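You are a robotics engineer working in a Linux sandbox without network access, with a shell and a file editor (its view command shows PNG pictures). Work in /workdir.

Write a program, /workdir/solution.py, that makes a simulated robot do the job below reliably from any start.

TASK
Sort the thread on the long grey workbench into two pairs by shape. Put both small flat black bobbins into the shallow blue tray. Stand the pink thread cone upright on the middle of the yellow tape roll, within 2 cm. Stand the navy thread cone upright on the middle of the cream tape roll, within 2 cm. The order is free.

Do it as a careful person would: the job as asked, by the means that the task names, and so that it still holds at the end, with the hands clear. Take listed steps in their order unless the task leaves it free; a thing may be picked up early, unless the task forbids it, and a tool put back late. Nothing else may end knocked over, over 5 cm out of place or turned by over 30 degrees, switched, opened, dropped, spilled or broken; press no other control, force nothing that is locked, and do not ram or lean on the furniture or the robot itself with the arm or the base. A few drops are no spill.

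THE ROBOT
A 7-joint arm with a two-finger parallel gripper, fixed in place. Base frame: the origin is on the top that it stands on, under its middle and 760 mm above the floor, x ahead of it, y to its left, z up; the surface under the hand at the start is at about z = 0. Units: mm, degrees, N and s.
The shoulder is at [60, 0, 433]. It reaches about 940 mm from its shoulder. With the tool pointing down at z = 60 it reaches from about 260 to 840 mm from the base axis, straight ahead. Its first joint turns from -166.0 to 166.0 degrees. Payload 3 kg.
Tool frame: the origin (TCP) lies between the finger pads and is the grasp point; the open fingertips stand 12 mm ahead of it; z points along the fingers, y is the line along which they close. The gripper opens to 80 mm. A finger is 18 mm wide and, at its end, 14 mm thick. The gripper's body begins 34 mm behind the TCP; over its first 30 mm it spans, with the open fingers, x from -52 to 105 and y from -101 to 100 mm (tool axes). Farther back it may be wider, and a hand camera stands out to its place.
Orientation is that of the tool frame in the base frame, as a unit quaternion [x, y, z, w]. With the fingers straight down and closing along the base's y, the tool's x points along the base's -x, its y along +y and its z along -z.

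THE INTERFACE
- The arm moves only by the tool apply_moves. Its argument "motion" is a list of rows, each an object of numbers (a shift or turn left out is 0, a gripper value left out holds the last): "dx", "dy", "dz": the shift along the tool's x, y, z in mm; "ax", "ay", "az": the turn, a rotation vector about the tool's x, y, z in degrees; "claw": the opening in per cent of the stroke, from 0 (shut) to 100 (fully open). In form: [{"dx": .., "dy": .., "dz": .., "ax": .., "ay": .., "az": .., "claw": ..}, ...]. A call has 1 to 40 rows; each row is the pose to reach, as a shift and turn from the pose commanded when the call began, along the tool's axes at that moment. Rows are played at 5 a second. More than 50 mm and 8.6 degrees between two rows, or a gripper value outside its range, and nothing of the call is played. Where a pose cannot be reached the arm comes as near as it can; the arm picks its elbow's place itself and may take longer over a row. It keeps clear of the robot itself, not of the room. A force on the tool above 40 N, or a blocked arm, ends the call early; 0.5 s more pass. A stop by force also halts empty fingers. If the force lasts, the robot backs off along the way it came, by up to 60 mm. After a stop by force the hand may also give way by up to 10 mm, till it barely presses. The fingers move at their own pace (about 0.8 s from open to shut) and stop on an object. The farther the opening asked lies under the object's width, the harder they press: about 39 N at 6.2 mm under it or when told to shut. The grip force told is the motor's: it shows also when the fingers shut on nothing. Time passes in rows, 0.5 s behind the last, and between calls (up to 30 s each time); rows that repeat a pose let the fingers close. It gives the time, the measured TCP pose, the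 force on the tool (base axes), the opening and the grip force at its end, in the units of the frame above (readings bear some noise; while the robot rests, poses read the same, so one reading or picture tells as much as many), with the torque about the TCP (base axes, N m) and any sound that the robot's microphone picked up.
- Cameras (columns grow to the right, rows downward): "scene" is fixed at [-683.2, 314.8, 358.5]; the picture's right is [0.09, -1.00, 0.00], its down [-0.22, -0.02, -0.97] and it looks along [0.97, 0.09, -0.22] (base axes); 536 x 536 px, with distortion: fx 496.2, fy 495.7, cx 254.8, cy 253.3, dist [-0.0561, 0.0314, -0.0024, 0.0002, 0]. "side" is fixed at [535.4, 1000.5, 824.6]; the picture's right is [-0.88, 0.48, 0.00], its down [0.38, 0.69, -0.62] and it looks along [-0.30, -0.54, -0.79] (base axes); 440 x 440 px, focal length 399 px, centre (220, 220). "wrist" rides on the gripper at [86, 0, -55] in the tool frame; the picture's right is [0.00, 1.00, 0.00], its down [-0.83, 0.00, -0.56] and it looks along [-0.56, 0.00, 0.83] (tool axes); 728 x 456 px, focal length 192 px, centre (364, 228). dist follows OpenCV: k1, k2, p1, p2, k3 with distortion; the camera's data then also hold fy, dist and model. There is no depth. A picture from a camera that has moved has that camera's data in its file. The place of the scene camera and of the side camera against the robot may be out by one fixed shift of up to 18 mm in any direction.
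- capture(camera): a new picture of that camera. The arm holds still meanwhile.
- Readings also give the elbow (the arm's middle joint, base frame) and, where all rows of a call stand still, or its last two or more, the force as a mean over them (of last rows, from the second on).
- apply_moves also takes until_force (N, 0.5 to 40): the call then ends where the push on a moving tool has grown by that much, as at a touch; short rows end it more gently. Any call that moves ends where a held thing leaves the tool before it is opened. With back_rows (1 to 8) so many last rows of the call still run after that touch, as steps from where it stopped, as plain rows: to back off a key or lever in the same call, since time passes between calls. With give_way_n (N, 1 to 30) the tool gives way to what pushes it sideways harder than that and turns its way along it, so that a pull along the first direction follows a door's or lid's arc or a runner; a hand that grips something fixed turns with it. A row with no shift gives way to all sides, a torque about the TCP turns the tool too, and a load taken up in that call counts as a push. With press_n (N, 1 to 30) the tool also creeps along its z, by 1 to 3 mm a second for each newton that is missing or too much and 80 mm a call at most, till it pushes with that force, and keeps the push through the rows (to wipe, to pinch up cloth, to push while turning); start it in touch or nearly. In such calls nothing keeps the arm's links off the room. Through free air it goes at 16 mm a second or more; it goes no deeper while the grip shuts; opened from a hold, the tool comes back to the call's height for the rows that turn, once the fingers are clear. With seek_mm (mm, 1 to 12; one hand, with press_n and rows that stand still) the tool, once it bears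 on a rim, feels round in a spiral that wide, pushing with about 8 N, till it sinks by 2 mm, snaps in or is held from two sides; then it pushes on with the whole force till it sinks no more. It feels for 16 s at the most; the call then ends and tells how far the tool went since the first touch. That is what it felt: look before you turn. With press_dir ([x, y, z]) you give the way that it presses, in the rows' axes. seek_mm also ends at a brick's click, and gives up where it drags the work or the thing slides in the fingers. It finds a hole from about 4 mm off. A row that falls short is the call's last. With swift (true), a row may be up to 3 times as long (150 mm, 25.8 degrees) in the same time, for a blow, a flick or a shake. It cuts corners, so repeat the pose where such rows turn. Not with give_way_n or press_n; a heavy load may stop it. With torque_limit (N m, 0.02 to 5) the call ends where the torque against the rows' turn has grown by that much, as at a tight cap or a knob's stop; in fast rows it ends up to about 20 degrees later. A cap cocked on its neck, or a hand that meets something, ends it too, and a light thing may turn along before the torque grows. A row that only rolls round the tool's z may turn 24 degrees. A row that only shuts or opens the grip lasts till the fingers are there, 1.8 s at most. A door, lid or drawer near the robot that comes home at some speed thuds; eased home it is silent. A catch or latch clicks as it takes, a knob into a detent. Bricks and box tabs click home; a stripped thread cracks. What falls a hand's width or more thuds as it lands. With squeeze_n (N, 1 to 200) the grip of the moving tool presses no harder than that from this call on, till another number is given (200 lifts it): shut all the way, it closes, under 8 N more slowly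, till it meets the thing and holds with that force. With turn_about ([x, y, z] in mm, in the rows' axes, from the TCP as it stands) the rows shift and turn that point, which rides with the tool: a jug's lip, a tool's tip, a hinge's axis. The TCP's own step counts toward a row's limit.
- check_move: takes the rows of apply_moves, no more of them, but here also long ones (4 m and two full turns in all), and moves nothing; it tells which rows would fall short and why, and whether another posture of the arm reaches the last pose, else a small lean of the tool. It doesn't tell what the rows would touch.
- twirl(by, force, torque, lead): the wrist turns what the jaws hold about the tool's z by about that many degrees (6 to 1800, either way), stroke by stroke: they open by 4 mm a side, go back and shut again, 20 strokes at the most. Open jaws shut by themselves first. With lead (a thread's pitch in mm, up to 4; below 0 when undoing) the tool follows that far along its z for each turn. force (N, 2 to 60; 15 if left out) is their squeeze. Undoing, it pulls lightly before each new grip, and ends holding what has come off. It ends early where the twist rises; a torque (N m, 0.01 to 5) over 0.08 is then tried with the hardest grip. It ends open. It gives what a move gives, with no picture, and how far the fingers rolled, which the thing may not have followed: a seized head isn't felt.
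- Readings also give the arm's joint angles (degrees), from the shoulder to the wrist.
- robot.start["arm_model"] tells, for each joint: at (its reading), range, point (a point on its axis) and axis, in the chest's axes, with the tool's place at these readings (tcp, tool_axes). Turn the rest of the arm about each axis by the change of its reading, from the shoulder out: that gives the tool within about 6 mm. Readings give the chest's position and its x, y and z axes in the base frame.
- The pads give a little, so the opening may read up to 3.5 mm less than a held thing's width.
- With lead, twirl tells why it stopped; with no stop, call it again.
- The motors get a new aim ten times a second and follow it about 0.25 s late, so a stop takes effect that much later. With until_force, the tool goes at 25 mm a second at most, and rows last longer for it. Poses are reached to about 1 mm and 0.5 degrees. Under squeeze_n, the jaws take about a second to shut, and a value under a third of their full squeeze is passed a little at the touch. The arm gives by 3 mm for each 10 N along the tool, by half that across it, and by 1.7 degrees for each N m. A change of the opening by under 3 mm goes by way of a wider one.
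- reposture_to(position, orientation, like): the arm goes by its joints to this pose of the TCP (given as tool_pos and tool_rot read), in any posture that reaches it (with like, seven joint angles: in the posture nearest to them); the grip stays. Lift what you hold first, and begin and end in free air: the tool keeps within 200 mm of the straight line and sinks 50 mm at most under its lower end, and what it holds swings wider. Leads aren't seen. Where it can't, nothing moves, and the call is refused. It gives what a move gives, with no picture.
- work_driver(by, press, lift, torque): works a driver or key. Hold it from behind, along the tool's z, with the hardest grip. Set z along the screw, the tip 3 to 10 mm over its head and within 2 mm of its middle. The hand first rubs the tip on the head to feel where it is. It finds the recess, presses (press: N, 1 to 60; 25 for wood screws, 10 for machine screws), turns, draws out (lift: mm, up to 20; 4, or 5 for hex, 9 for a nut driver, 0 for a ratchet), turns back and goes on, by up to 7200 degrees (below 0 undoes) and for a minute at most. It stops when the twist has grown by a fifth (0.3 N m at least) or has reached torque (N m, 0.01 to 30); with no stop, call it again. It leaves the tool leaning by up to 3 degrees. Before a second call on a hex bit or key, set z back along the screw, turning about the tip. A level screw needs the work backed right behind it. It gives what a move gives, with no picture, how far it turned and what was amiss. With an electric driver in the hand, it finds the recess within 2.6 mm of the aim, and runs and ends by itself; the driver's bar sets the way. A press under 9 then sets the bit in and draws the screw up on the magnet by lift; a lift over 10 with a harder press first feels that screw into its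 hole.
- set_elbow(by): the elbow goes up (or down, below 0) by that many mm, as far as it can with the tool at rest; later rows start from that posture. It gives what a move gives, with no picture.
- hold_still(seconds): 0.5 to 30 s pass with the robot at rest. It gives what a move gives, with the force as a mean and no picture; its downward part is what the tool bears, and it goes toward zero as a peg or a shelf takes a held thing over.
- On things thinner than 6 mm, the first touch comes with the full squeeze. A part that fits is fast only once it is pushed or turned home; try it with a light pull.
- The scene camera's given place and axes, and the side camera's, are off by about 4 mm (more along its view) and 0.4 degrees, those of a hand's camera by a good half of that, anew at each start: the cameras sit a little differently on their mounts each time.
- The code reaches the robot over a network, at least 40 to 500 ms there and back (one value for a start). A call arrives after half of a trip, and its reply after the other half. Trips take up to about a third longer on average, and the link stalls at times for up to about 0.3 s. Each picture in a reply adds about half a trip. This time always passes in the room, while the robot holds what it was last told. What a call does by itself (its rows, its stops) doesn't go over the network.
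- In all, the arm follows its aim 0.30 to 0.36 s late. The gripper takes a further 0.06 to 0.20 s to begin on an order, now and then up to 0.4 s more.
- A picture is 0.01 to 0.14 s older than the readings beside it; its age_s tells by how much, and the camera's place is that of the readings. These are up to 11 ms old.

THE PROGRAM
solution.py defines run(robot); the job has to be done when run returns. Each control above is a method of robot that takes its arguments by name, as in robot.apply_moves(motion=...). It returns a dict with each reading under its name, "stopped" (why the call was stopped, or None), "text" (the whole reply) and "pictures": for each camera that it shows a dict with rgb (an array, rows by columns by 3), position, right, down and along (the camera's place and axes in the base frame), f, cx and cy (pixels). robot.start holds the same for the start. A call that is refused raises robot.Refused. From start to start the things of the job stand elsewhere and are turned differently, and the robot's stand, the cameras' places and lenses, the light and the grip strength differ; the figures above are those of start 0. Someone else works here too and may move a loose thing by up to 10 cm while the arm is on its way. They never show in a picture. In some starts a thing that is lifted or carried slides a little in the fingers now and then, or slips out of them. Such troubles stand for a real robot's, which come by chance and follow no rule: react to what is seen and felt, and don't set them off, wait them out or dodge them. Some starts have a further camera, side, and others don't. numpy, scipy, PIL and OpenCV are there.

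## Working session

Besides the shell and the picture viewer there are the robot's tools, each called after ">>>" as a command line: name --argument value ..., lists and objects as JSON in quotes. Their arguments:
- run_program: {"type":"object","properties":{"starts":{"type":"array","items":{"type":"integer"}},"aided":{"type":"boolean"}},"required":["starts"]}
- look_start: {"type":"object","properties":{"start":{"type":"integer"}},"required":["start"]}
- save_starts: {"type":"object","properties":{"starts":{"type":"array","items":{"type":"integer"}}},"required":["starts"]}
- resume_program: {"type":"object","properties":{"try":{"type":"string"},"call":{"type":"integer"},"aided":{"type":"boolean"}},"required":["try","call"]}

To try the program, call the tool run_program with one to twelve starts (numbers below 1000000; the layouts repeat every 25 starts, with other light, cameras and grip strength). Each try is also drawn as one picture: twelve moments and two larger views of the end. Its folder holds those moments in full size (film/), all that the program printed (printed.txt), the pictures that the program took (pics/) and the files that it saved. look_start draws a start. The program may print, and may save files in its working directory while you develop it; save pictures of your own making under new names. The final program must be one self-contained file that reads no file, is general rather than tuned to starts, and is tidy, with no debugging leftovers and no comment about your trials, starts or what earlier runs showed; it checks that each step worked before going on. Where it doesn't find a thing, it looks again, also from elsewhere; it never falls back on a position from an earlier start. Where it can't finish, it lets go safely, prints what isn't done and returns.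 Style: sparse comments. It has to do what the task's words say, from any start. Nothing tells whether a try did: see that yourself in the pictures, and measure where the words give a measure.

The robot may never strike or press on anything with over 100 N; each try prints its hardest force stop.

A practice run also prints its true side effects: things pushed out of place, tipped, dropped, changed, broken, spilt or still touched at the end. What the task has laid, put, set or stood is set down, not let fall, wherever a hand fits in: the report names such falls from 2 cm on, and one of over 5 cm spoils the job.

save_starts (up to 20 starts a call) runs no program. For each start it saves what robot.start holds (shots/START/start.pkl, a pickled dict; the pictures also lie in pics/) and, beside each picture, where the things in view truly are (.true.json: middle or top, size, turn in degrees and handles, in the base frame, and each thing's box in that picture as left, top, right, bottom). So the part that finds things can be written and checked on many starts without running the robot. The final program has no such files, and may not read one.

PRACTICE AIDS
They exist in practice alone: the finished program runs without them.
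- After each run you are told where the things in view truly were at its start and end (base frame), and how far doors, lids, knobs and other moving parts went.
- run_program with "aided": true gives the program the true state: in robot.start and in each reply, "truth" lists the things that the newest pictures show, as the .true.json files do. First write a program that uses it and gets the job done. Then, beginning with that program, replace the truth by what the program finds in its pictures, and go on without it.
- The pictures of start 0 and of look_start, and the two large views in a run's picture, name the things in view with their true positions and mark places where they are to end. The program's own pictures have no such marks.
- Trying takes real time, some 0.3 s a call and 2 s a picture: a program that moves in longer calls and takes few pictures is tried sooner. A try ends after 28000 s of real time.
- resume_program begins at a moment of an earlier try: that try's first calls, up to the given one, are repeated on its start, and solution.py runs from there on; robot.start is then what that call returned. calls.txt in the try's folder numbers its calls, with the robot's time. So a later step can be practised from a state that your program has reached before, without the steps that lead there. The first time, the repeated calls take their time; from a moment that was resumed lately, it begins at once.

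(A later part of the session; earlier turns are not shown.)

View /workdir/pics/z.png

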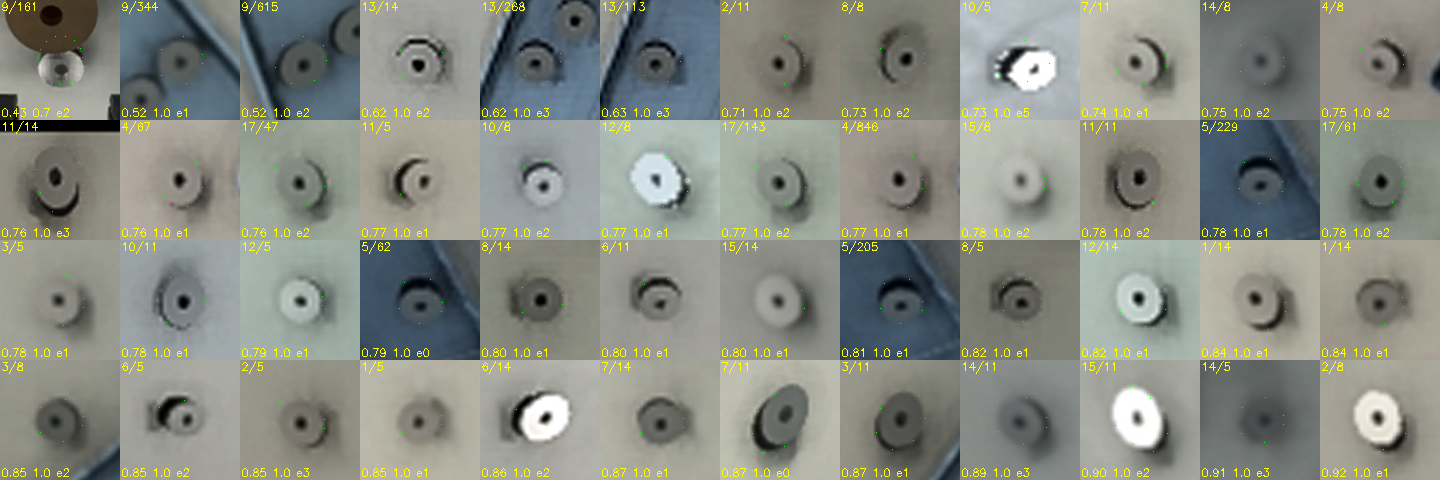

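```bash
cd /workdir/dev && wc -l p0_head.py p1_vision.py p2_plan.py p3_act.py harness.py && cat p0_head.py p1_vision.py
```

```text
  178 p0_head.py
  451 p1_vision.py
  277 p2_plan.py
  477 p3_act.py
   68 harness.py
 1451 total
"""Sorts the thread: both bobbins into the tray, each cone upright on its tape roll."""
import functools
import itertools

import cv2
import numpy as np
from scipy.ndimage import map_coordinates
from scipy.optimize import minimize
from scipy.spatial.transform import Rotation

UP = np.array([0.0, 0.0, 1.0])
SHOULDER = np.array([60.0, 0.0, 433.0])
PLATE = np.array([[-200.0, -132.0, 68.0], [147.0, 217.0, 101.0]])
BOBBINS = ("first bobbin", "second bobbin")
ROLL_FOR = {"pink cone": "yellow roll", "navy cone": "cream roll"}

# Outlines of the round things as (radius, height) rings.
THREAD = ((28.0, 9.0), (31.4, 12.3), (22.8, 103.7), (13.0, 106.3))
PROFILE = {
    "pink cone": THREAD,
    "navy cone": THREAD,
    "yellow roll": ((38.7, 0.5), (38.7, 14.0)),
    "cream roll": ((42.7, 0.5), (42.7, 45.0)),
    "spool": ((13.0, 0.5), (14.0, 43.0)),
    "first bobbin": ((11.0, 0.0), (11.0, 10.0)),
    "second bobbin": ((11.0, 0.0), (11.0, 10.0)),
}
CONE_CORE = ((28.0, 0.0), (13.0, 106.3), (12.5, 116.4))
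HOLE = {"yellow roll": 26.5, "cream roll": 29.5}
TRAY_HALF = np.array([54.5, 37.5])
TRAY_FLOOR, TRAY_RIM = 4.0, 16.0
PAD = ((-8.9, 39.8, -5.4), (8.9, 48.8, 9.1))
COLOURED = ("yellow roll", "cream roll", "pink cone", "navy cone", "tray", "spool")


# Geometry

def norm(v):
    return np.linalg.norm(v, axis=-1)


def ramp(x, zero, one):
    return np.clip((x - zero) / (one - zero), 0.0, 1.0)


def wrap(degrees, low=-180.0):
    return (degrees - low) % 360.0 + low


def direction(degrees):
    angle = np.radians(degrees)
    return np.stack([np.cos(angle), np.sin(angle), 0.0 * angle], -1)


def angle_of(v):
    return np.degrees(np.arctan2(v[..., 1], v[..., 0]))


def bearing(point):
    return angle_of(point[..., :2] - SHOULDER[:2])


def radius_of(point):
    return norm(point[..., :2] - SHOULDER[:2])


def turn(axis, degrees):
    return Rotation.from_euler(axis, degrees, degrees=True).as_matrix()


def ring(radius, height, count=60):
    return radius * direction(np.arange(count) * 360.0 / count) + height * UP


def corners(low, high):
    return np.array(list(itertools.product(*zip(low, high))), float)


def corner_distance(a, b):
    return np.hypot(np.maximum(a, 0), np.maximum(b, 0)) + np.minimum(np.maximum(a, b), 0)


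def box_distance(points, low, high):
    beyond = np.maximum(low - points, points - high)
    return corner_distance(beyond[..., 0], beyond[..., 1])


def in_work_area(point):
    return 130 < radius_of(point) < 1050 and abs(bearing(point)) < 140


class Thing:
    """A thing's pose: the middle of its foot, and its axes."""

    def __init__(self, name, foot, axes=None):
        self.name = name
        self.foot = np.array(foot, float)
        self.axes = np.eye(3) if axes is None else axes
        self.is_cone = name in ROLL_FOR
        self.doubt = 20.0

    @classmethod
    def lying(cls, name, middle, heading):
        droop, height, half = (4.8, 23.8, 58.2) if name in ROLL_FOR else (0.0, 11.0, 5.0)
        axes = turn("z", heading) @ turn("y", 90.0 + droop)
        return cls(name, np.r_[middle[:2], height] - half * axes[:, 2], axes)

    @property
    def axis(self):
        return self.axes[:, 2]

    @property
    def height(self):
        if self.is_cone:
            return CONE_CORE[-1][1]
        return TRAY_RIM if self.name == "tray" else PROFILE[self.name][-1][1]

    @property
    def middle(self):
        return self.foot + self.axis * self.height / 2

    @property
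    def bottom(self):
        return self.body(whole=True)[:, 2].min()

    @property
    def top(self):
        return self.body(whole=True)[:, 2].max()

    @property
    def tilt(self):
        return np.degrees(np.arccos(np.clip(self.axis[2], -1, 1)))

    def placed(self, points):
        return self.foot + points @ self.axes.T

    def body(self, whole=False):
        """Points whose hull is the coloured part, or the whole."""
        if self.name == "tray":
            round_off = ring(1.0, 0.0, 24) @ turn("z", 7.5)
            core = np.sign(round_off) * np.r_[TRAY_HALF - 7.0, 0.0]
            return self.placed(np.vstack([core + 5 * round_off + UP, core + 7 * round_off + 15.5 * UP]))
        rings = PROFILE[self.name] + (CONE_CORE if whole and self.is_cone else ())
        return self.placed(np.vstack([ring(*r) for r in rings]))

    def outlines(self, eye):
        """Convex outlines as seen from the eye, each with the side on which the thing's colour lies."""
        outlines = [(self.body(), 1.0)]
        if self.name in HOLE:
            outlines.append((self.placed(ring(HOLE[self.name], self.height)), -1.0))
        elif self.is_cone and (eye - self.foot) @ self.axis > self.height:
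            outlines.append((self.placed(np.vstack([ring(*r) for r in CONE_CORE[1:]])), -1.0))
        return outlines

    def moved(self, shift, spin=(0.0, 0.0, 0.0), about=None):
        about = self.middle if about is None else about
        spin = Rotation.from_rotvec(spin, degrees=True).as_matrix()
        return type(self)(self.name, about + shift + spin @ (self.foot - about), spin @ self.axes)

    def distance(self, points):
        local = (points - self.foot) @ self.axes
        z = local[..., 2]
        if self.name == "tray":
            side = np.abs(box_distance(local[..., :2], 3 - TRAY_HALF, TRAY_HALF - 3)) - 3
        else:
            radii, heights = zip(*PROFILE[self.name][:3])
            side = np.hypot(local[..., 0], local[..., 1]) - np.interp(z, heights, radii)
        return corner_distance(side, np.maximum(-z, z - self.height))


class Pads(Thing):
    """The dark pads of the open fingers."""

    height = 0.0

    def outlines(self, eye):
        return [(self.placed(corners(*PAD) * [1, side, 1]), 1.0) for side in (1, -1)]


# Seeing

def log_colour(rgb):
    """Redness, blueness and lightness."""
    log = np.log(rgb + 6.0)
    return log[..., 0] - log[..., 1], log[..., 2] - log[..., 1], log[..., 1]


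class View:
    """One picture with its camera and a likelihood map for each colour."""

    def __init__(self, picture, hand=None):
        self.rgb = np.asarray(picture["rgb"], np.float32)
        self.size = self.rgb.shape[:2]
        self.position = np.array(picture["position"], float)
        self.axes = np.array([picture["right"], picture["down"], picture["along"]], float)
        self.focal = np.array([picture["f"], picture.get("fy") or picture["f"]], float)
        self.centre = np.array([picture["cx"], picture["cy"]], float) - 0.5
        self.dist = np.zeros(5) if picture.get("dist") is None else np.array(picture["dist"], float)
        self.hand = hand
        self.soft = cv2.GaussianBlur(self.rgb, (0, 0), 0.7)
        self.maps = {}
        self.robot_mask = np.zeros(self.size, np.uint8)

    def project(self, points):
        local = (points - self.position) @ self.axes.T
        xy = local[..., :2] / np.maximum(local[..., 2:], 5.0)
        r2 = np.minimum((xy ** 2).sum(-1, keepdims=True), 1.0)
        return xy * (1 + self.dist[0] * r2 + self.dist[1] * r2 ** 2) * self.focal + self.centre

    def rays(self, pixels):
        xy = (pixels - self.centre) / self.focal
        r2 = np.minimum((xy ** 2).sum(-1, keepdims=True), 1.0)
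        xy = xy / (1 + self.dist[0] * r2 + self.dist[1] * r2 ** 2)
        return xy @ self.axes[:2] + self.axes[2]

    def ground(self, pixels, height):
        rays = self.rays(pixels)
        return self.position + rays * (height - self.position[2]) / np.minimum(rays[..., 2:], -1e-3)

    def mm_per_pixel(self, point):
        return max((point - self.position) @ self.axes[2], 5.0) / self.focal[0]

    def paint(self, mask, points, grow=0, value=1):
        hull = cv2.convexHull(np.round(np.clip(self.project(points), -2e4, 2e4) * 8).astype(np.int32))
        cv2.fillConvexPoly(mask, hull, value, shift=3)
        if grow:
            cv2.polylines(mask, [hull], True, value, 2 * grow + 1, shift=3)
        return mask

    def sample(self, image, pixels):
        return map_coordinates(image, [pixels[..., 1], pixels[..., 0]], order=1, mode="nearest", output=float)

    def shows(self, pixels, hidden):
        inside = np.all((pixels > 1) & (pixels < np.array(self.size[::-1]) - 2), -1)
        return inside & (self.sample(hidden, pixels) < 0.01)

    def mask_robot(self):
        mask = np.zeros(self.size, np.uint8)
        self.paint(mask, corners(*PLATE))
        if self.hand is not None:
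            tcp, axes, gap = self.hand
            for side in (1, -1):
                tip = corners((-10, side * (gap / 2 - 1), -7), (10, side * (gap / 2 + 16), 13))
                root = corners((-12, side * (gap / 2 + 6), -38), (12, side * (gap / 2 + 28), -24))
                self.paint(mask, tcp + np.vstack([tip, root]) @ axes.T, 2)
            mask[int(self.project(tcp + axes @ [21.0, 0.0, -32.0])[1]):] = 1
        self.robot_mask = mask

    def grey_pixels(self):
        self.mask_robot()
        pixels = np.mgrid[0:self.size[1]:6, 0:self.size[0]:6].reshape(2, -1).T
        colour = np.stack(log_colour(self.soft[pixels[:, 1], pixels[:, 0]]), 1)
        radius = radius_of(self.ground(pixels, 0.0))
        free = self.robot_mask[pixels[:, 1], pixels[:, 0]] == 0
        return colour[free & (radius > 250) & (radius < 950) & (norm(colour[:, :2] + 0.03) < 0.2)]

    def classify(self, tint):
        """Makes the colour maps, given the tint that the bench has in this camera."""
        grey = self.grey_pixels()
        bench = grey[norm(grey[:, :2] - tint) < 0.04]
        balanced = self.soft / np.exp([tint[0], 0.0, tint[1]], dtype=np.float32)
        red, blue, light = log_colour(balanced)
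        light = light - np.median(bench[:, 2] if len(bench) > 30 else light)
        self.maps = {
            "pink cone": ramp(red, 0.08, 0.16) * ramp(red, 0.5, 0.4) * ramp(np.abs(blue), 0.15, 0.09),
            "navy cone": ramp(blue + 1.2 * red, 0.02, 0.07) * ramp(blue, 0.06, 0.12) * ramp(blue, 0.6, 0.48)
            * ramp(light, -0.4, -0.65),
            "yellow roll": ramp(-blue - 1.6 * red, 0.03, 0.12) * ramp(-blue, 0.25, 0.33) * ramp(red, 0.08, 0.13)
            * ramp(red, 0.45, 0.35),
            "cream roll": ramp(-blue - red, 0.035, 0.075) * ramp(red - blue, 0.11, 0.19) * ramp(-blue, 0.42, 0.32)
            * ramp(red, 0.19, 0.15),
            "tray": ramp(blue - red, 0.16, 0.26) * ramp(-red, 0.07, 0.12) * ramp(blue, 0.42, 0.32)
            * ramp(blue + 1.5 * red, 0.06, 0.0),
            "spool": ramp(red, 0.13, 0.19) * ramp(-blue - 0.5 * red, 0.0, 0.06) * ramp(blue + 2.2 * red, -0.05, 0.1),
            "pads": ramp(light, -0.7, -1.1),
            "bench": ramp(np.hypot(red, blue), 0.11, 0.07) * ramp(light, -1.5, -1.2),
            "neutral": ramp(np.hypot(red + 0.03, blue - 0.05), 0.24, 0.15),
            "light": light,
            "blueness": balanced[..., 2] - balanced[..., 0],
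        }

    def area_of(self, points, grow=0):
        return self.paint(np.zeros(self.size, np.uint8), points, grow)

    def hidden(self, thing, others):
        """The pixels in which the robot or a nearer thing may cover this thing; round a bobbin, also clutter."""
        mask = self.robot_mask.copy()
        own = self.area_of(thing.body(), 1)
        for other in others:
            if (other.middle - self.position) @ self.axes[2] < 0:
                continue
            apart = norm((other.middle - thing.middle)[:2])
            cover = self.area_of(other.body(whole=True), 2)
            if other.name == "tray" or other.name in BOBBINS:
                in_front = other.name in BOBBINS and thing.name == "tray"
            elif apart < 30:
                in_front = other.middle[2] > thing.middle[2]
            else:
                in_front = (other.foot[2] > thing.height
                            or norm((other.middle - self.position)[:2]) < norm((thing.middle - self.position)[:2]))
            if other.name in HOLE:
                self.paint(cover, other.outlines(self.position)[1][0], value=0)
            elif other.name == "tray" and thing.name in BOBBINS and in_tray(thing.middle, other):
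                floor, mouth = (self.area_of(other.placed(corners(np.r_[wall - TRAY_HALF, z], np.r_[TRAY_HALF - wall, z])))
                                for wall, z in ((7.0, TRAY_FLOOR), (4.0, TRAY_RIM)))
                mask |= 1 - mouth
                cover = 1 - floor
            if in_front:
                mask |= cover
            elif thing.name in BOBBINS and (apart > 15 or other.name == "tray"):
                mask |= cover > own
        return mask


def bench_tint(views):
    """The bench is the brighter and warmer of the greys around the work."""
    grey = np.vstack([view.grey_pixels() for view in views])
    if len(grey) < 20:
        return np.array([-0.01, -0.06])
    grey = grey[grey[:, 2] >= np.percentile(grey[:, 2], 40)]
    return np.median(grey[grey[:, 1] <= np.percentile(grey[:, 1], 80), :2], axis=0)


def outline_points(view, points):
    """Evenly spread points of a convex outline, with their outward normals in the picture."""
    pixels = view.project(points)
    order = cv2.convexHull(pixels.astype(np.float32), returnPoints=False)[:, 0]
    order = np.r_[order, order[0]]
    sides = np.diff(pixels[order], axis=0)
    run = np.r_[0.0, np.cumsum(norm(sides) + 1e-9)]
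    count = int(np.clip(run[-1] / 2.5, 16, 120))
    at = (np.arange(count) + 0.5) * run[-1] / count
    side = np.searchsorted(run, at) - 1
    share = ((at - run[side]) / np.diff(run)[side])[:, None]
    spots = points[order[side]] * (1 - share) + points[order[side + 1]] * share
    normals = sides[side][:, ::-1] * [1, -1] / np.diff(run)[side, None]
    return spots, normals


def find_edges(view, thing, hidden, span):
    """For points of the outline: how far along the normal the colour's edge lies, and how clear it is."""
    parts = [(outline_points(view, points), sign) for points, sign in thing.outlines(view.position)]
    spots = np.vstack([part[0] for part, _ in parts])
    normals = np.vstack([part[1] * sign for part, sign in parts])
    offsets = np.arange(-span - 3.0, span + 3.01, 0.5)
    pixels = view.project(spots)[:, None] + normals[:, None] * offsets[:, None]
    likely = view.sample(view.maps[thing.name], pixels)
    rgb = np.stack([view.sample(view.rgb[..., k], pixels) for k in range(3)], -1)
    shown = view.shows(pixels, hidden)
    fall = np.maximum(likely[:, :-8] - likely[:, 8:], 0) * shown[:, :-8] * shown[:, 8:]
    strength = fall * norm(rgb[:, 3:-5] - rgb[:, 5:-3])
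    offsets = offsets[4:-4]
    best = np.argmax(strength / (1 + (offsets / span) ** 2), 1)
    peak = strength ** 2 * (np.abs(offsets - offsets[best, None]) < 1.1) + 1e-12
    return spots, normals, (peak @ offsets) / peak.sum(1), fall[np.arange(len(best)), best]


def edge_match(thing, view, hidden, span=2):
    _, _, miss, clear = find_edges(view, thing, hidden, span)
    return np.mean(clear * np.exp(-2 * (miss / span) ** 2))


def fit(thing, views, masks, free, reaches=(14.0, 10.0, 7.0, 4.0, 2.5, 2.0, 2.0)):
    """Moves a thing till its outline lies on the edges; free lists which of x, y, z and the turns may change."""
    for reach in reaches:
        matrix, vector = 0.02 * np.eye(len(free)), np.zeros(len(free))
        for view, hidden in zip(views, masks):
            span = np.round(np.clip(reach / view.mm_per_pixel(thing.middle), 2, 24))
            spots, normals, miss, weight = find_edges(view, thing, hidden, span)
            weight = weight / (1 + (miss / (0.35 * span)) ** 2)
            flows = [np.eye(3)[k] if k < 3 else np.radians(np.cross(np.eye(3)[k - 3], spots - thing.middle))
                     for k in free]
            slopes = np.array([((view.project(spots + flow) - view.project(spots)) * normals).sum(1)
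                               for flow in flows])
            matrix += (slopes * weight) @ slopes.T
            vector += (slopes * weight) @ miss
        step = np.zeros(6)
        step[list(free)] = np.linalg.solve(matrix, vector)
        step *= reach / max(norm(step), reach)
        thing = thing.moved(step[:3], step[3:])
    return thing


def fit_in_hand(cone, view):
    """Fits a cone between the fingers, which may have slid or swung since it was last seen."""
    tcp, axes, _ = view.hand
    mask, reaches = view.robot_mask, (4.0, 3.0, 2.0, 2.0, 1.5)
    starts = [cone.moved(-slide * UP).moved(0.0, swing * axes[:, 1], tcp)
              for slide in (0, -4, 4, 8, 12, 16, 21, 26) for swing in (0, -5, 5, -11, 11, -18, 18)]
    starts = [cone] + sorted(starts[1:], key=lambda start: -edge_match(start, view, mask, 8))[:3]
    fits = [fit(start, [view], [mask], range(6), reaches) for start in starts]
    best = max(fits, key=lambda pose: edge_match(pose, view, mask) - 0.002 * norm(pose.foot - cone.foot))
    if abs(best.foot[2] - cone.foot[2]) < 3.5 and best.tilt < 15:
        # Unless the cone has slid, its known height beats one camera's sense of depth.
        best = fit(best.moved((cone.foot[2] - best.foot[2]) * UP), [view], [mask], (0, 1, 3, 4), reaches)
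    return best


def colour_match(thing, view, hidden):
    """How well the colour fills the outline and ends there, and how much of the thing is in view."""
    pixels = view.project(thing.body())
    area = cv2.contourArea(cv2.convexHull(pixels.astype(np.float32)))
    if (thing.middle - view.position) @ view.axes[2] < 30 or area < 10:
        return 0.0, 0.0
    inside = view.area_of(thing.body())
    outside = view.area_of(thing.body(), int(max(3, 1 + 0.1 * np.sqrt(area)))) > view.area_of(thing.body(), 1)
    seen = min(1.0, np.count_nonzero(inside > hidden) / area)
    for hole, _ in thing.outlines(view.position)[1:]:
        view.paint(inside, hole, value=0)
    inner, outer = view.maps[thing.name][inside > hidden], view.maps[thing.name][outside > hidden]
    if min(len(inner), len(outer)) < 8:
        return 0.0, 0.0
    return inner.mean() - outer.mean(), seen


def bobbin_patch(thing, view, hidden):
    """Returns a function that tells how well a bobbin's pose explains the pixels here, and the share in view."""
    rim = view.project(thing.body())
    seen = view.shows(rim, hidden).mean()
    if seen < 0.45 or (thing.middle - view.position) @ view.axes[2] < 30:
        return None, 0.0
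    near = np.vstack([ring(18.0, z, 20) for z in (-7.0, 7.0)])
    rows, columns = np.nonzero(view.area_of(thing.middle + near @ thing.axes.T, 1) > hidden)
    thin = max(1, len(rows) // 900)
    rows, columns = rows[::thin], columns[::thin]
    plain = np.maximum(view.maps["neutral"], view.maps["tray"])[rows, columns] > 0.3
    if plain.sum() < max(20, 0.6 * len(plain)):
        return (lambda pose: 0.0), seen
    rows, columns = rows[plain], columns[plain]
    pixels = np.c_[columns, rows].astype(float)
    rays = view.rays(pixels)
    values = np.c_[view.rgb[rows, columns].mean(1), 1.5 * view.maps["blueness"][rows, columns]]
    mean = values[:, 0].mean()
    values = values - values.mean(0)
    backdrop = np.c_[np.ones(len(values)), (pixels - pixels.mean(0)) / pixels.std(0).mean()]
    spread = np.var(values - backdrop @ np.linalg.lstsq(backdrop, values, rcond=None)[0], axis=0).sum()
    grain = (0.025 * mean) ** 2 + 0.5
    soft = 0.5 * view.mm_per_pixel(thing.middle)

    def explain(pose):
        eye, sight = (view.position - pose.foot) @ pose.axes, rays @ pose.axes
        sight = sight[:, :2] / np.where(np.abs(sight[:, 2:]) < 1e-4, 1e-4, sight[:, 2:])
        near_face, far_face = (eye[:2] + sight * (z - eye[2]) for z in ((10, 0) if eye[2] > 5 else (0, 10)))
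        across = far_face - near_face
        share = np.clip(-(near_face * across).sum(1) / ((across ** 2).sum(1) + 1e-9), 0, 1)
        off_face, off_body, off_back = norm(near_face), norm(near_face + share[:, None] * across), norm(far_face)
        body, face, hole, through = (0.5 + 0.5 * np.tanh(inside / (2 * soft))
                                     for inside in (11 - off_body, 11 - off_face, 3 - off_face, 3 - off_back))
        shade = np.exp(-np.maximum(off_back - 11, 0) / 6) * (1 - body)
        glare = (face - hole)[:, None] * near_face / 11
        basis = np.c_[body - face + hole, face - hole, backdrop * (1 - body)[:, None], shade, glare, hole * through]
        stiffness = np.diag([1e-3] * 6 + [10.0] * 3)
        levels = np.linalg.solve(basis.T @ basis + stiffness, basis.T @ values)
        left = np.mean((values - basis @ levels) ** 2, axis=0).sum()
        dark, flange, around = levels[:3, 0] + mean
        return (1 - (left + grain) / (spread + grain)) * ramp(dark / max(flange, around, 1.0), 0.85, 0.55)

    return explain, seen


def match(thing, view, hidden):
    if thing.name not in BOBBINS:
        return colour_match(thing, view, hidden)
    explain, seen = bobbin_patch(thing, view, hidden)
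    return (explain(thing) if seen else 0.0), seen


def fit_bobbin(thing, views, masks):
    patches = [explain for explain, seen in (bobbin_patch(thing, *pair) for pair in zip(views, masks)) if seen]
    free = np.eye(6)[[0, 1]] if thing.tilt < 45 else np.diag([1.0, 1, 0, 0, 0, 8])[[0, 1, 5]]

    def posed(step):
        return thing.moved(*np.split(step @ free, 2))

    def cost(step):
        pose = posed(step)
        return -sum(explain(pose) for explain in patches)

    if not patches:
        return thing
    first = min((np.pad(s, (0, len(free) - 2)) for s in itertools.product((0, -3.5, 3.5, -7, 7), repeat=2)), key=cost)
    if cost(first) > -0.15:
        return thing
    simplex = first + np.vstack([np.zeros(len(free)), 2 * np.eye(len(free))])
    options = {"initial_simplex": simplex, "xatol": 0.1, "fatol": 0.01, "maxfev": 70}
    return posed(minimize(cost, first, method="Nelder-Mead", options=options).x)


def in_tray(point, tray, margin=0.0):
    return bool(np.all(np.abs((point - tray.foot) @ tray.axes)[:2] < TRAY_HALF - margin))


def bobbin_spots(view):
    """Places on the bench where the picture has a small dark feature."""
    light = view.maps["light"]
    pixels = np.dstack(np.meshgrid(np.arange(view.size[1]), np.arange(view.size[0]))).astype(float)
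    width = 22.0 * view.focal[0] / ((view.ground(pixels, 8.0) - view.position) @ view.axes[2])
    dark = np.zeros_like(light)
    for size in (65, 33, 17, 9):
        dark = np.where(width < size * 0.8, cv2.morphologyEx(light, cv2.MORPH_BLACKHAT, np.ones((size, size))), dark)
    dark = dark * view.maps["neutral"] * (view.robot_mask == 0)
    support = np.maximum(view.maps["bench"], view.maps["tray"])
    peaks = (dark > 0.22) & (dark == cv2.dilate(dark, np.ones((5, 5))))
    spots = []
    for spot in view.ground(pixels[peaks], 8.0)[np.argsort(-dark[peaks])]:
        spot = spot * [1, 1, 0]
        if in_work_area(spot) and all(norm(spot - other) > 9 for other in spots):
            around = view.project(spot + ring(26.0, 4.0, 24))
            if view.sample(support, around).mean() > 0.45:
                spots.append(spot)
    return spots[:40]


def guesses(name, view, others):
    """Rough poses for a thing from the blobs of its colour."""
    if name in BOBBINS:
        return [Thing(name, spot) for spot in bobbin_spots(view)]
    blobs = ((view.maps[name] > 0.5) & (view.robot_mask == 0)).astype(np.uint8)
    blobs = cv2.morphologyEx(blobs, cv2.MORPH_OPEN, np.ones((2, 2)))
    contours = cv2.findContours(blobs, cv2.RETR_EXTERNAL, cv2.CHAIN_APPROX_NONE)[0]
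    half = Thing(name, np.zeros(3)).height / 2
    found = []
    for contour in contours:
        area = cv2.contourArea(cv2.convexHull(contour))
        if area < 20:
            continue
        pixels = contour[:, 0].astype(float)
        (x, y), (length, width), heading = cv2.minAreaRect(view.ground(pixels, half)[:, :2].astype(np.float32))
        heading += 90 * (width > length)
        if name in ROLL_FOR:
            x, y, _ = view.ground(pixels.mean(0), half)
        guess = Thing(name, [x, y, 0.0], turn("z", heading))
        expected = cv2.contourArea(cv2.convexHull(view.project(guess.body()).astype(np.float32)))
        if not in_work_area(guess.foot) or not 0.25 * expected < area < 3.0 * expected:
            continue
        poses = [guess]
        if guess.is_cone:
            poses += [Thing(name, roll.foot + roll.height * UP) for roll in others
                      if roll.name in HOLE and norm(roll.foot - guess.foot) < 40 + 2 * roll.height]
            middle = np.array(cv2.minAreaRect(view.ground(pixels, 26.0)[:, :2].astype(np.float32))[0])
            poses += [Thing.lying(name, middle, heading + k) for k in range(0, 360, 60)]
        found.append((abs(np.log(area / expected)), poses))
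    return [pose for _, poses in sorted(found, key=lambda item: item[0])[:4] for pose in poses]


def settle(guess, views, others, loose=False):
    """Fits a guess to the views; returns the pose, its score and how much of it was seen in all."""
    masks = [view.hidden(guess, others) for view in views]
    if guess.name in BOBBINS:
        floor = TRAY_FLOOR * any(other.name == "tray" and in_tray(guess.middle, other) for other in others)
        thing = fit_bobbin(guess.moved((floor - guess.bottom) * UP), views, masks)
    elif loose:
        thing = fit(guess, views, masks, range(6), (7.0, 5.0, 4.0, 2.5, 2.0, 2.0))
    else:
        thing = fit(guess, views, masks, (0, 1, 5) if guess.name == "tray" or guess.tilt > 45 else (0, 1))
    scores, seen = np.array([match(thing, view, view.hidden(thing, others)) for view in views]).T
    if seen.sum() == 0 or not in_work_area(thing.middle):
        return thing, 0.0, seen.sum()
    grain = np.array([view.mm_per_pixel(thing.middle) for view in views])
    slant = np.array([norm(thing.middle - view.position) / max(view.position[2], 1.0) for view in views])
    thing.doubt = np.min(grain * slant / np.maximum(seen, 0.01) ** 2)
    return thing, np.average(scores, weights=seen ** 2 / grain), seen.sum()


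def search(name, views, others, found):
    """Adds the poses at which the views show such a thing to a list of (pose, score, seen)."""
    for view in views:
        for guess in guesses(name, view, others):
            taken = [thing for thing, score, _ in found if score > 0.85]
            taken += [other for other in others if other.name in BOBBINS and name in BOBBINS]
            if any(norm((guess.middle - thing.middle)[:2]) < (13 if name in BOBBINS else 60) for thing in taken):
                continue
            results = [settle(guess, [view], others)]
            if name in BOBBINS and len(views) > 1 and 0.3 < results[0][1] < 0.7:
                results += [settle(Thing.lying(name, results[0][0].middle, heading), [view], others)
                            for heading in (0, 60, 120)]
            for thing, score, seen in results:
                if score > (0.4 if thing.tilt < 45 else 0.6):
                    found.append(settle(thing, views, others) if len(views) > 1 else (thing, score, seen))


def locate(name, views, others, old=None):
    """The most likely pose of a thing: the old one itself if that place is out of sight, None if it is empty."""
    def stayed(thing):
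        return old is not None and norm(thing.middle - old.middle) < 6

    def rank(result):
        thing, score, seen = result
        return score + 0.1 * min(seen, 1.5) + 0.15 * (stayed(thing) and not thing.is_cone) - 0.05 * (thing.tilt > 45)

    found = [] if old is None else [settle(old, views, others)]
    if not any(score > 0.75 and seen > 0.1 for _, score, seen in found):
        search(name, views, others, found)
    solid = [other for other in others if other.name not in HOLE and other.name != "tray"]
    for thing, score, seen in sorted(found, key=rank, reverse=True)[:6]:
        if thing.is_cone and len(views) > 1 and seen > 1.5:
            free, free_score, _ = settle(thing, views, others, loose=True)
            if free_score > score and (norm(free.axis - thing.axis) > 0.06 or abs(free.foot[2] - thing.foot[2]) > 5):
                thing, score = free, free_score * (-5 < free.foot[2] < 80)
        if name in BOBBINS and any(other.distance(thing.middle) < 6 for other in solid):
            continue
        if stayed(thing):
            convincing = score > 0.45 and seen > 0.1
        elif len(views) == 1 and old is not None:
            convincing = score > 0.68 and seen > 0.1 + min(0.3, norm(thing.middle - old.middle) / 100)
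            convincing &= norm(thing.middle - old.middle) < 150
        else:
            convincing = score > (0.68 if seen > 1.2 else 0.75) and seen > 0.6
        if convincing:
            return thing
    if old is None:
        return None
    seen = max(match(old, view, view.hidden(old, others))[1] for view in views)
    return old if seen < (0.8 if name in BOBBINS else 0.3) else None


def mount_error(views):
    """How far the wrist camera sits from its given place, in tool axes, going by the open fingers' pads."""
    errors = []
    for view in views:
        tcp, axes, _ = view.hand
        nothing = np.zeros(view.size, np.uint8)
        pads = fit(Pads("pads", tcp, axes), [view], [nothing], (0, 1, 2))
        errors.append((find_edges(view, pads, nothing, 2)[3].mean(), (tcp - pads.foot) @ axes))
    clearest = max(clear for clear, _ in errors)
    if clearest < 0.25:
        return np.zeros(3)
    return np.median([error for clear, error in errors if clear > 0.8 * clearest], axis=0)
```

```bash
cd /workdir/dev && cat p2_plan.py
```

```text
# Planning. A hand pose is (x, y, z, heading, lean, tilt): the wrist camera looks along the heading,
# the tilt turns the fingers toward it, and the lean turns them about it.

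def tool_axes(pose):
    return turn("ZXY", pose[..., 3:] * [1, 1, -1] + [0, 0, 180])


def pose_of(position, axes):
    heading, lean, pitch = Rotation.from_matrix(axes).as_euler("ZXY", degrees=True).T
    heading = wrap(heading, bearing(position) - 135.0)
    return np.concatenate([position, np.stack([heading, lean, wrap(180.0 - pitch)], -1)], -1)


def at_height(pose, height):
    pose = pose.copy()
    pose[..., 2] = height
    return pose


def shifted(pose, shift):
    return pose + np.r_[shift, 0.0, 0.0, 0.0]


def in_hand(thing, pose):
    axes = tool_axes(pose)
    return Thing(thing.name, (thing.foot - pose[:3]) @ axes, axes.T @ thing.axes)


def in_room(thing, pose):
    axes = tool_axes(pose)
    return Thing(thing.name, pose[:3] + axes @ thing.foot, axes @ thing.axes)


def between(poses, step, twist):
    """Poses along the straight legs of a path, without its first."""
    path = []
    for start, end in zip(poses, poses[1:]):
        change = end - start
        count = int(max(1, np.ceil(norm(change[:3]) / step), np.ceil(norm(change[3:]) / twist)))
        path.extend(np.linspace(start, end, count + 1)[1:])


def shell(low, high, spacing=11.0):
    lines = [np.linspace(a, b, int(np.ceil((b - a) / spacing)) + 1) for a, b in zip(low, high)]
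    points = np.array(list(itertools.product(*lines)))
    return points[np.any((points == low) | (points == high), 1)]


@functools.lru_cache(None)
def hand_points(gap):
    """Points on the fingers, and on the body with its camera, in tool axes."""
    finger = np.vstack([shell((-9, gap / 2, -6), (9, gap / 2 + 14, 12), 7.0),
                        corners((-10, gap / 2 + 12, -17), (10, gap / 2 + 20, -17)),
                        corners((-11, gap / 2 + 12, -34), (11, gap / 2 + 26, -25))])
    palm = shell((-17, -101, -102), (17, 101, -34))
    palm = palm[np.isin(palm[:, 2], np.unique(palm[:, 2])[[0, 3, 5, -1]])]
    palm[:, 0] *= np.interp(palm[:, 2], (-102, -34), (1.6, 1.0))
    camera = shell((-14, -14, -14), (14, 14, 14), 14.0) @ turn("y", 34.0) + [88, 0, -67]
    return (np.vstack([finger, finger * [1, -1, 1]]),
            np.vstack([palm, camera, [[60, 0, -72], [42, 0, -80]], shell((-53, -16, -84), (-28, 16, -44), 16.0)]))


def arm_shape(poses):
    """How much reach is to spare at each pose, and balls that enclose the wrist and the forearm."""
    upper, fore = 326.6, 392.8
    axes = tool_axes(poses)
    ahead = axes[..., 2]
    back = poses[:, :3] - 207.0 * ahead
    left = np.cross(back - SHOULDER, ahead)
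    left /= norm(left)[:, None] + 1e-9
    wrist = back + 88.0 * np.cross(left, ahead)
    span = norm(wrist - SHOULDER)
    line = (wrist - SHOULDER) / span[:, None]
    at_wrist = np.arccos(np.clip((fore ** 2 + span ** 2 - upper ** 2) / (2 * fore * span), -1, 1))
    bend = np.degrees(np.arccos(np.clip((line * ahead).sum(1), -1, 1)) - at_wrist) - 12.1
    roll = poses[:, 3] - bearing(poses)
    spare = np.min([718.0 - span, span - 218.0, 2 * (bend + 29.0), 2 * (roll + 108.0), 2 * (207.0 - roll)], 0)
    to_elbow = np.cross(line, left) * np.sin(at_wrist)[:, None] - line * np.cos(at_wrist)[:, None]
    balls = [(poses[:, :3] + axes @ centre, size) for centre, size in
             (([0, 0, -135], 52), ([0, -55, -128], 36), ([0, 70, -108], 26), ([0, 0, -205], 60))]
    balls += [(wrist + up * to_elbow + side * left, size) for up, side, size in
              ((0, 0, 60), (0, 65, 58), (75, 85, 50), (150, 60, 60), (220, 0, 65))]
    return spare, np.stack([centre for centre, _ in balls], 1), np.array([size for _, size in balls], float)


def clearances(poses, gap, things, load=None):
    """For each pose, the least distance from the bench, the robot's stand and each thing."""
    fingers, body = hand_points(gap)
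    local = np.vstack([fingers, body] + ([] if load is None else [load.body(whole=True)[::4]]))
    _, centres, sizes = arm_shape(poses)
    points = np.concatenate([poses[:, None, :3] + local @ tool_axes(poses).transpose(0, 2, 1), centres], 1)
    sizes = np.r_[np.zeros(len(local)), sizes]
    xy, z = points[..., :2], points[..., 2]
    low = z - sizes
    bench = np.where(low[:, :len(fingers)].min(1) < -0.5, -1.0, low[:, len(fingers):].min(1))
    plate = corner_distance(box_distance(xy, PLATE[0, :2], PLATE[1, :2]), z - PLATE[1, 2])
    socket = corner_distance(box_distance(xy, np.array([-100, -95]), np.array([75, 95])), z - 210.0)
    column = np.where(z < 430.0, radius_of(points) - 78.0, np.inf)
    post = norm(xy - [-165.0, 165.0]) - 50.0
    distances = [np.min([plate, socket, column, post], 0)] + [thing.distance(points) for thing in things]
    return np.stack([bench] + [(distance - sizes).min(1) for distance in distances], 1)


def crowding(clear):
    penalty = 14.0 / np.clip(clear, 1.0, 50.0) - 14.0 / 50.0
    return np.where(clear.min(-1) > 2.0, penalty.sum(-1), np.inf)


def pose_costs(poses, gap, things):
    """How awkward each pose is when come to from above; infinite if it can't be taken."""
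    spare = np.minimum(arm_shape(poses)[0], arm_shape(at_height(poses, np.maximum(poses[:, 2] + 55, 100)))[0])
    able = spare > 0
    roll = poses[:, 3] - bearing(poses)
    costs = (8.0 / (np.clip(spare, 0, 40) + 3) + (poses[:, 5] / 40) ** 2 + (poses[:, 4] / 15) ** 2
             + 0.5 * np.abs(roll) / 180)
    costs[~able] = np.inf
    if able.any():
        costs[able] += crowding(clearances(poses[able], gap, things))
    return costs


def opening_for(thing):
    if thing.is_cone:
        return 80.0 if thing.tilt < 45 else 68.0
    return 36.0


def grasps(thing):
    """Hand poses that hold the thing between the pads."""
    if thing.is_cone:
        tilts = np.arange(-45, 46, 7.5) if thing.tilt < 20 else np.arange(-127.5, 128, 7.5)
        heading, tilt = np.array(list(itertools.product(np.arange(0, 360, 7.5), tilts))).T
        slope = np.radians(np.minimum(np.abs(tilt), 85.0))
        depth = np.maximum(52.0, 109.0 - (30.5 - 20.5 * np.sin(slope)) / np.cos(slope))
        lie = turn("ZY", [angle_of(thing.axis), thing.tilt])
        axes = lie @ turn("ZY", np.c_[heading, 180.0 - tilt])
        keep = (axes[:, 2, 2] < -0.5) & (np.abs(axes[:, 2, 1]) < 0.4)
        return pose_of(thing.foot + depth[keep, None] * thing.axis, axes[keep])
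    headings = np.arange(0, 360, 7.5) if thing.tilt < 45 else angle_of(thing.axis) + np.arange(0, 360, 90)
    holds = [(tilt, 3.0) for tilt in (0, -10, 10, -20, 20, -28, 28, -35)] + [(tilt, 10.0) for tilt in (-30, -35, -40)]
    heading, tilt, ahead = np.array([(h, *hold) for h in headings for hold in holds]).T
    sin, cos = np.sin(np.radians(tilt)), np.cos(np.radians(tilt))
    position = thing.middle - (ahead * sin)[:, None] * direction(heading)
    position[:, 2] = thing.body()[:, 2].min() + 12.2 * cos + 9.0 * np.abs(sin) + 0.8
    return pose_of(position, turn("ZY", np.c_[heading, 180.0 - tilt]))


def stance(thing, pose, upright):
    """In tool axes: the point of a held thing that is set on a spot, and the way that is up then."""
    if upright:
        point, up = thing.foot, thing.axis
    else:
        point, up = np.r_[thing.middle[:2], max(0.0, thing.body(whole=True)[:, 2].min())], UP
    axes = tool_axes(pose)
    return (point - pose[:3]) @ axes, up @ axes


def set_downs(point, up, spots, headings):
    pitch = np.degrees(np.arctan2(-up[0], up[2]))
    lean = np.degrees(np.arcsin(up[1]))
    axes = turn("ZXY", [(heading, lean, pitch) for heading in headings])
    return np.vstack([pose_of(spot - axes @ point, axes) for spot in spots])


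def top_of(roll):
    return roll.foot + roll.height * UP


class Goal:
    """Spots where a thing may be set down: on a support, or on the bench if that is None."""

    def __init__(self, name, support, spots, upright, gap):
        self.name, self.support, self.spots, self.upright, self.gap = name, support, spots, upright, gap

    @classmethod
    def final(cls, name, things):
        if name in ROLL_FOR:
            return cls(name, ROLL_FOR[name], [top_of(things[ROLL_FOR[name]])], True, 80.0)
        slots = [(x, y, TRAY_FLOOR) for x, y in ((-17, -9), (17, 9), (-17, 9), (17, -9), (0, -14), (0, 14),
                                                 (-30, 0), (30, 0))]
        return cls(name, "tray", things["tray"].placed(np.array(slots)), False, 29.0)

    def options(self, thing, pose, others):
        """The poses, best first, with their costs, at which a thing held like this can be set down."""
        poses = set_downs(*stance(thing, pose, self.upright), self.spots,
                          np.arange(0, 360, 7.5 if len(self.spots) == 1 else 15))
        costs = pose_costs(poses, self.gap, others)
        load = in_hand(thing, pose)
        if self.support == "tray":
            middles = poses[:, :3] + tool_axes(poses) @ load.middle
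            costs += 0.3 * crowding(np.stack([other.distance(middles) - 11.0 for other in others], 1))
        elif thing.is_cone and not self.upright:
            outward = ((tool_axes(poses) @ load.axis) * direction(bearing(poses))).sum(1)
            costs += 3.0 * (1.0 + outward)
        order = np.argsort(costs)[:np.isfinite(costs).sum()]
        return poses[order], costs[order]


def apart_from(things, name):
    return [thing for thing in things.values() if thing.name != name]


def plans(goal, things):
    """Ways to bring a thing to its goal, as (cost, grasp, set-down), the best first."""
    thing, others = things[goal.name], apart_from(things, goal.name)
    poses = grasps(thing)
    costs = pose_costs(poses, opening_for(thing), others)
    endings, found = {}, []
    for index in np.argsort(costs)[:np.isfinite(costs).sum()]:
        if found and len(endings) > 3 and costs[index] > min(plan[0] for plan in found) - 0.7 * min(
                ending[1][0] for ending in endings.values() if len(ending[1])):
            break
        key = tuple(np.round(np.concatenate(stance(thing, poses[index], goal.upright)), 2))
        if key not in endings:
            endings[key] = goal.options(thing, poses[index], others)
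        ends, end_costs = endings[key]
        if len(ends):
            found.append((costs[index] + end_costs[0], poses[index], ends[0]))
    return sorted(found, key=lambda plan: plan[0])


def best_order(names, things):
    """The order of the jobs in which the cones are least in the way."""
    @functools.lru_cache(None)
    def cost(name, standing):
        world = {**things, **{cone: Thing(cone, top_of(things[ROLL_FOR[cone]])) for cone in standing}}
        found = plans(Goal.final(name, world), world)
        return found[0][0] if found else 100.0

    def total(order):
        return sum(cost(name, frozenset(order[:k]) & frozenset(ROLL_FOR)) * (1 - 0.001 * k) - 0.1 * k * names.index(name)
                   for k, name in enumerate(order))

    return min(itertools.permutations(names), key=total) if len(names) > 1 else names


def depth_in(area, points):
    return np.array([cv2.pointPolygonTest(area, (float(x), float(y)), True) for x, y in points[:, :2]])


def route(start, end, gap, things, area, load=None):
    """A path up, across and down to the end. A load stays low, over the bench and away from other things."""
    change = end - start
    across = np.r_[direction(angle_of(change) + 90.0), 0.0, 0.0, 0.0]
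    detours = [[]]
    if norm(change[:2]) > 40:
        detours += [[start + share * change + side * across for share in shares]
                    for side in (60, -60, 120, -120, 190, -190) for shares in ((0.5,), (0.2, 0.8))]
    passed = [thing for thing in things if min(norm(thing.middle[:2] - p[:2]) for p in (start, end)) > 35]
    lowest = end[2] if load is not None else max(min(start[2], end[2]), 150.0 * (norm(change[:2]) > 15))
    margins = np.full(2 + len(things), 9.0 if load is None else 12.0)
    margins[1] = min(margins[1], clearances(np.array([start, end]), gap, [], load)[:, 1].min() - 8.0)
    best_cost, best = np.inf, None
    for rise, detour in itertools.product((0, 20, 40, 65, 95, 130, 170), detours):
        height = lowest + rise
        first = at_height(start, max(height, start[2]))
        way = [first] + [at_height(via, height) for via in detour] + [at_height(end, max(height, end[2]))]
        cost = rise / (150.0 if load is None else 40.0) + norm(np.diff(way, axis=0)[:, :2]).sum() / 300.0
        if cost >= best_cost:
            continue
        poses = between([first] + way, 18.0, 9.0)
        if arm_shape(poses)[0].min() < min(0.0, arm_shape(start[None])[0][0]) - 4.0:
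            continue
        cost += crowding(clearances(poses, gap, things, load).min(0) - margins)
        if load is not None:
            middles = poses[:, :3] + tool_axes(poses) @ load.middle
            cost += max(0.0, -depth_in(area, middles).min()) / 15.0
            cost += sum(0.25 * ramp(thing.distance(at_height(middles, thing.middle[2])), 20 + load.height / 2, 0).sum()
                        for thing in passed)
        else:
            cost += max(0.0, -depth_in(area, np.array(way[1:])).min() - 60.0) / 15.0 * bool(detour)
        if cost < best_cost:
            best_cost, best = cost, way + [end]
    return best
```

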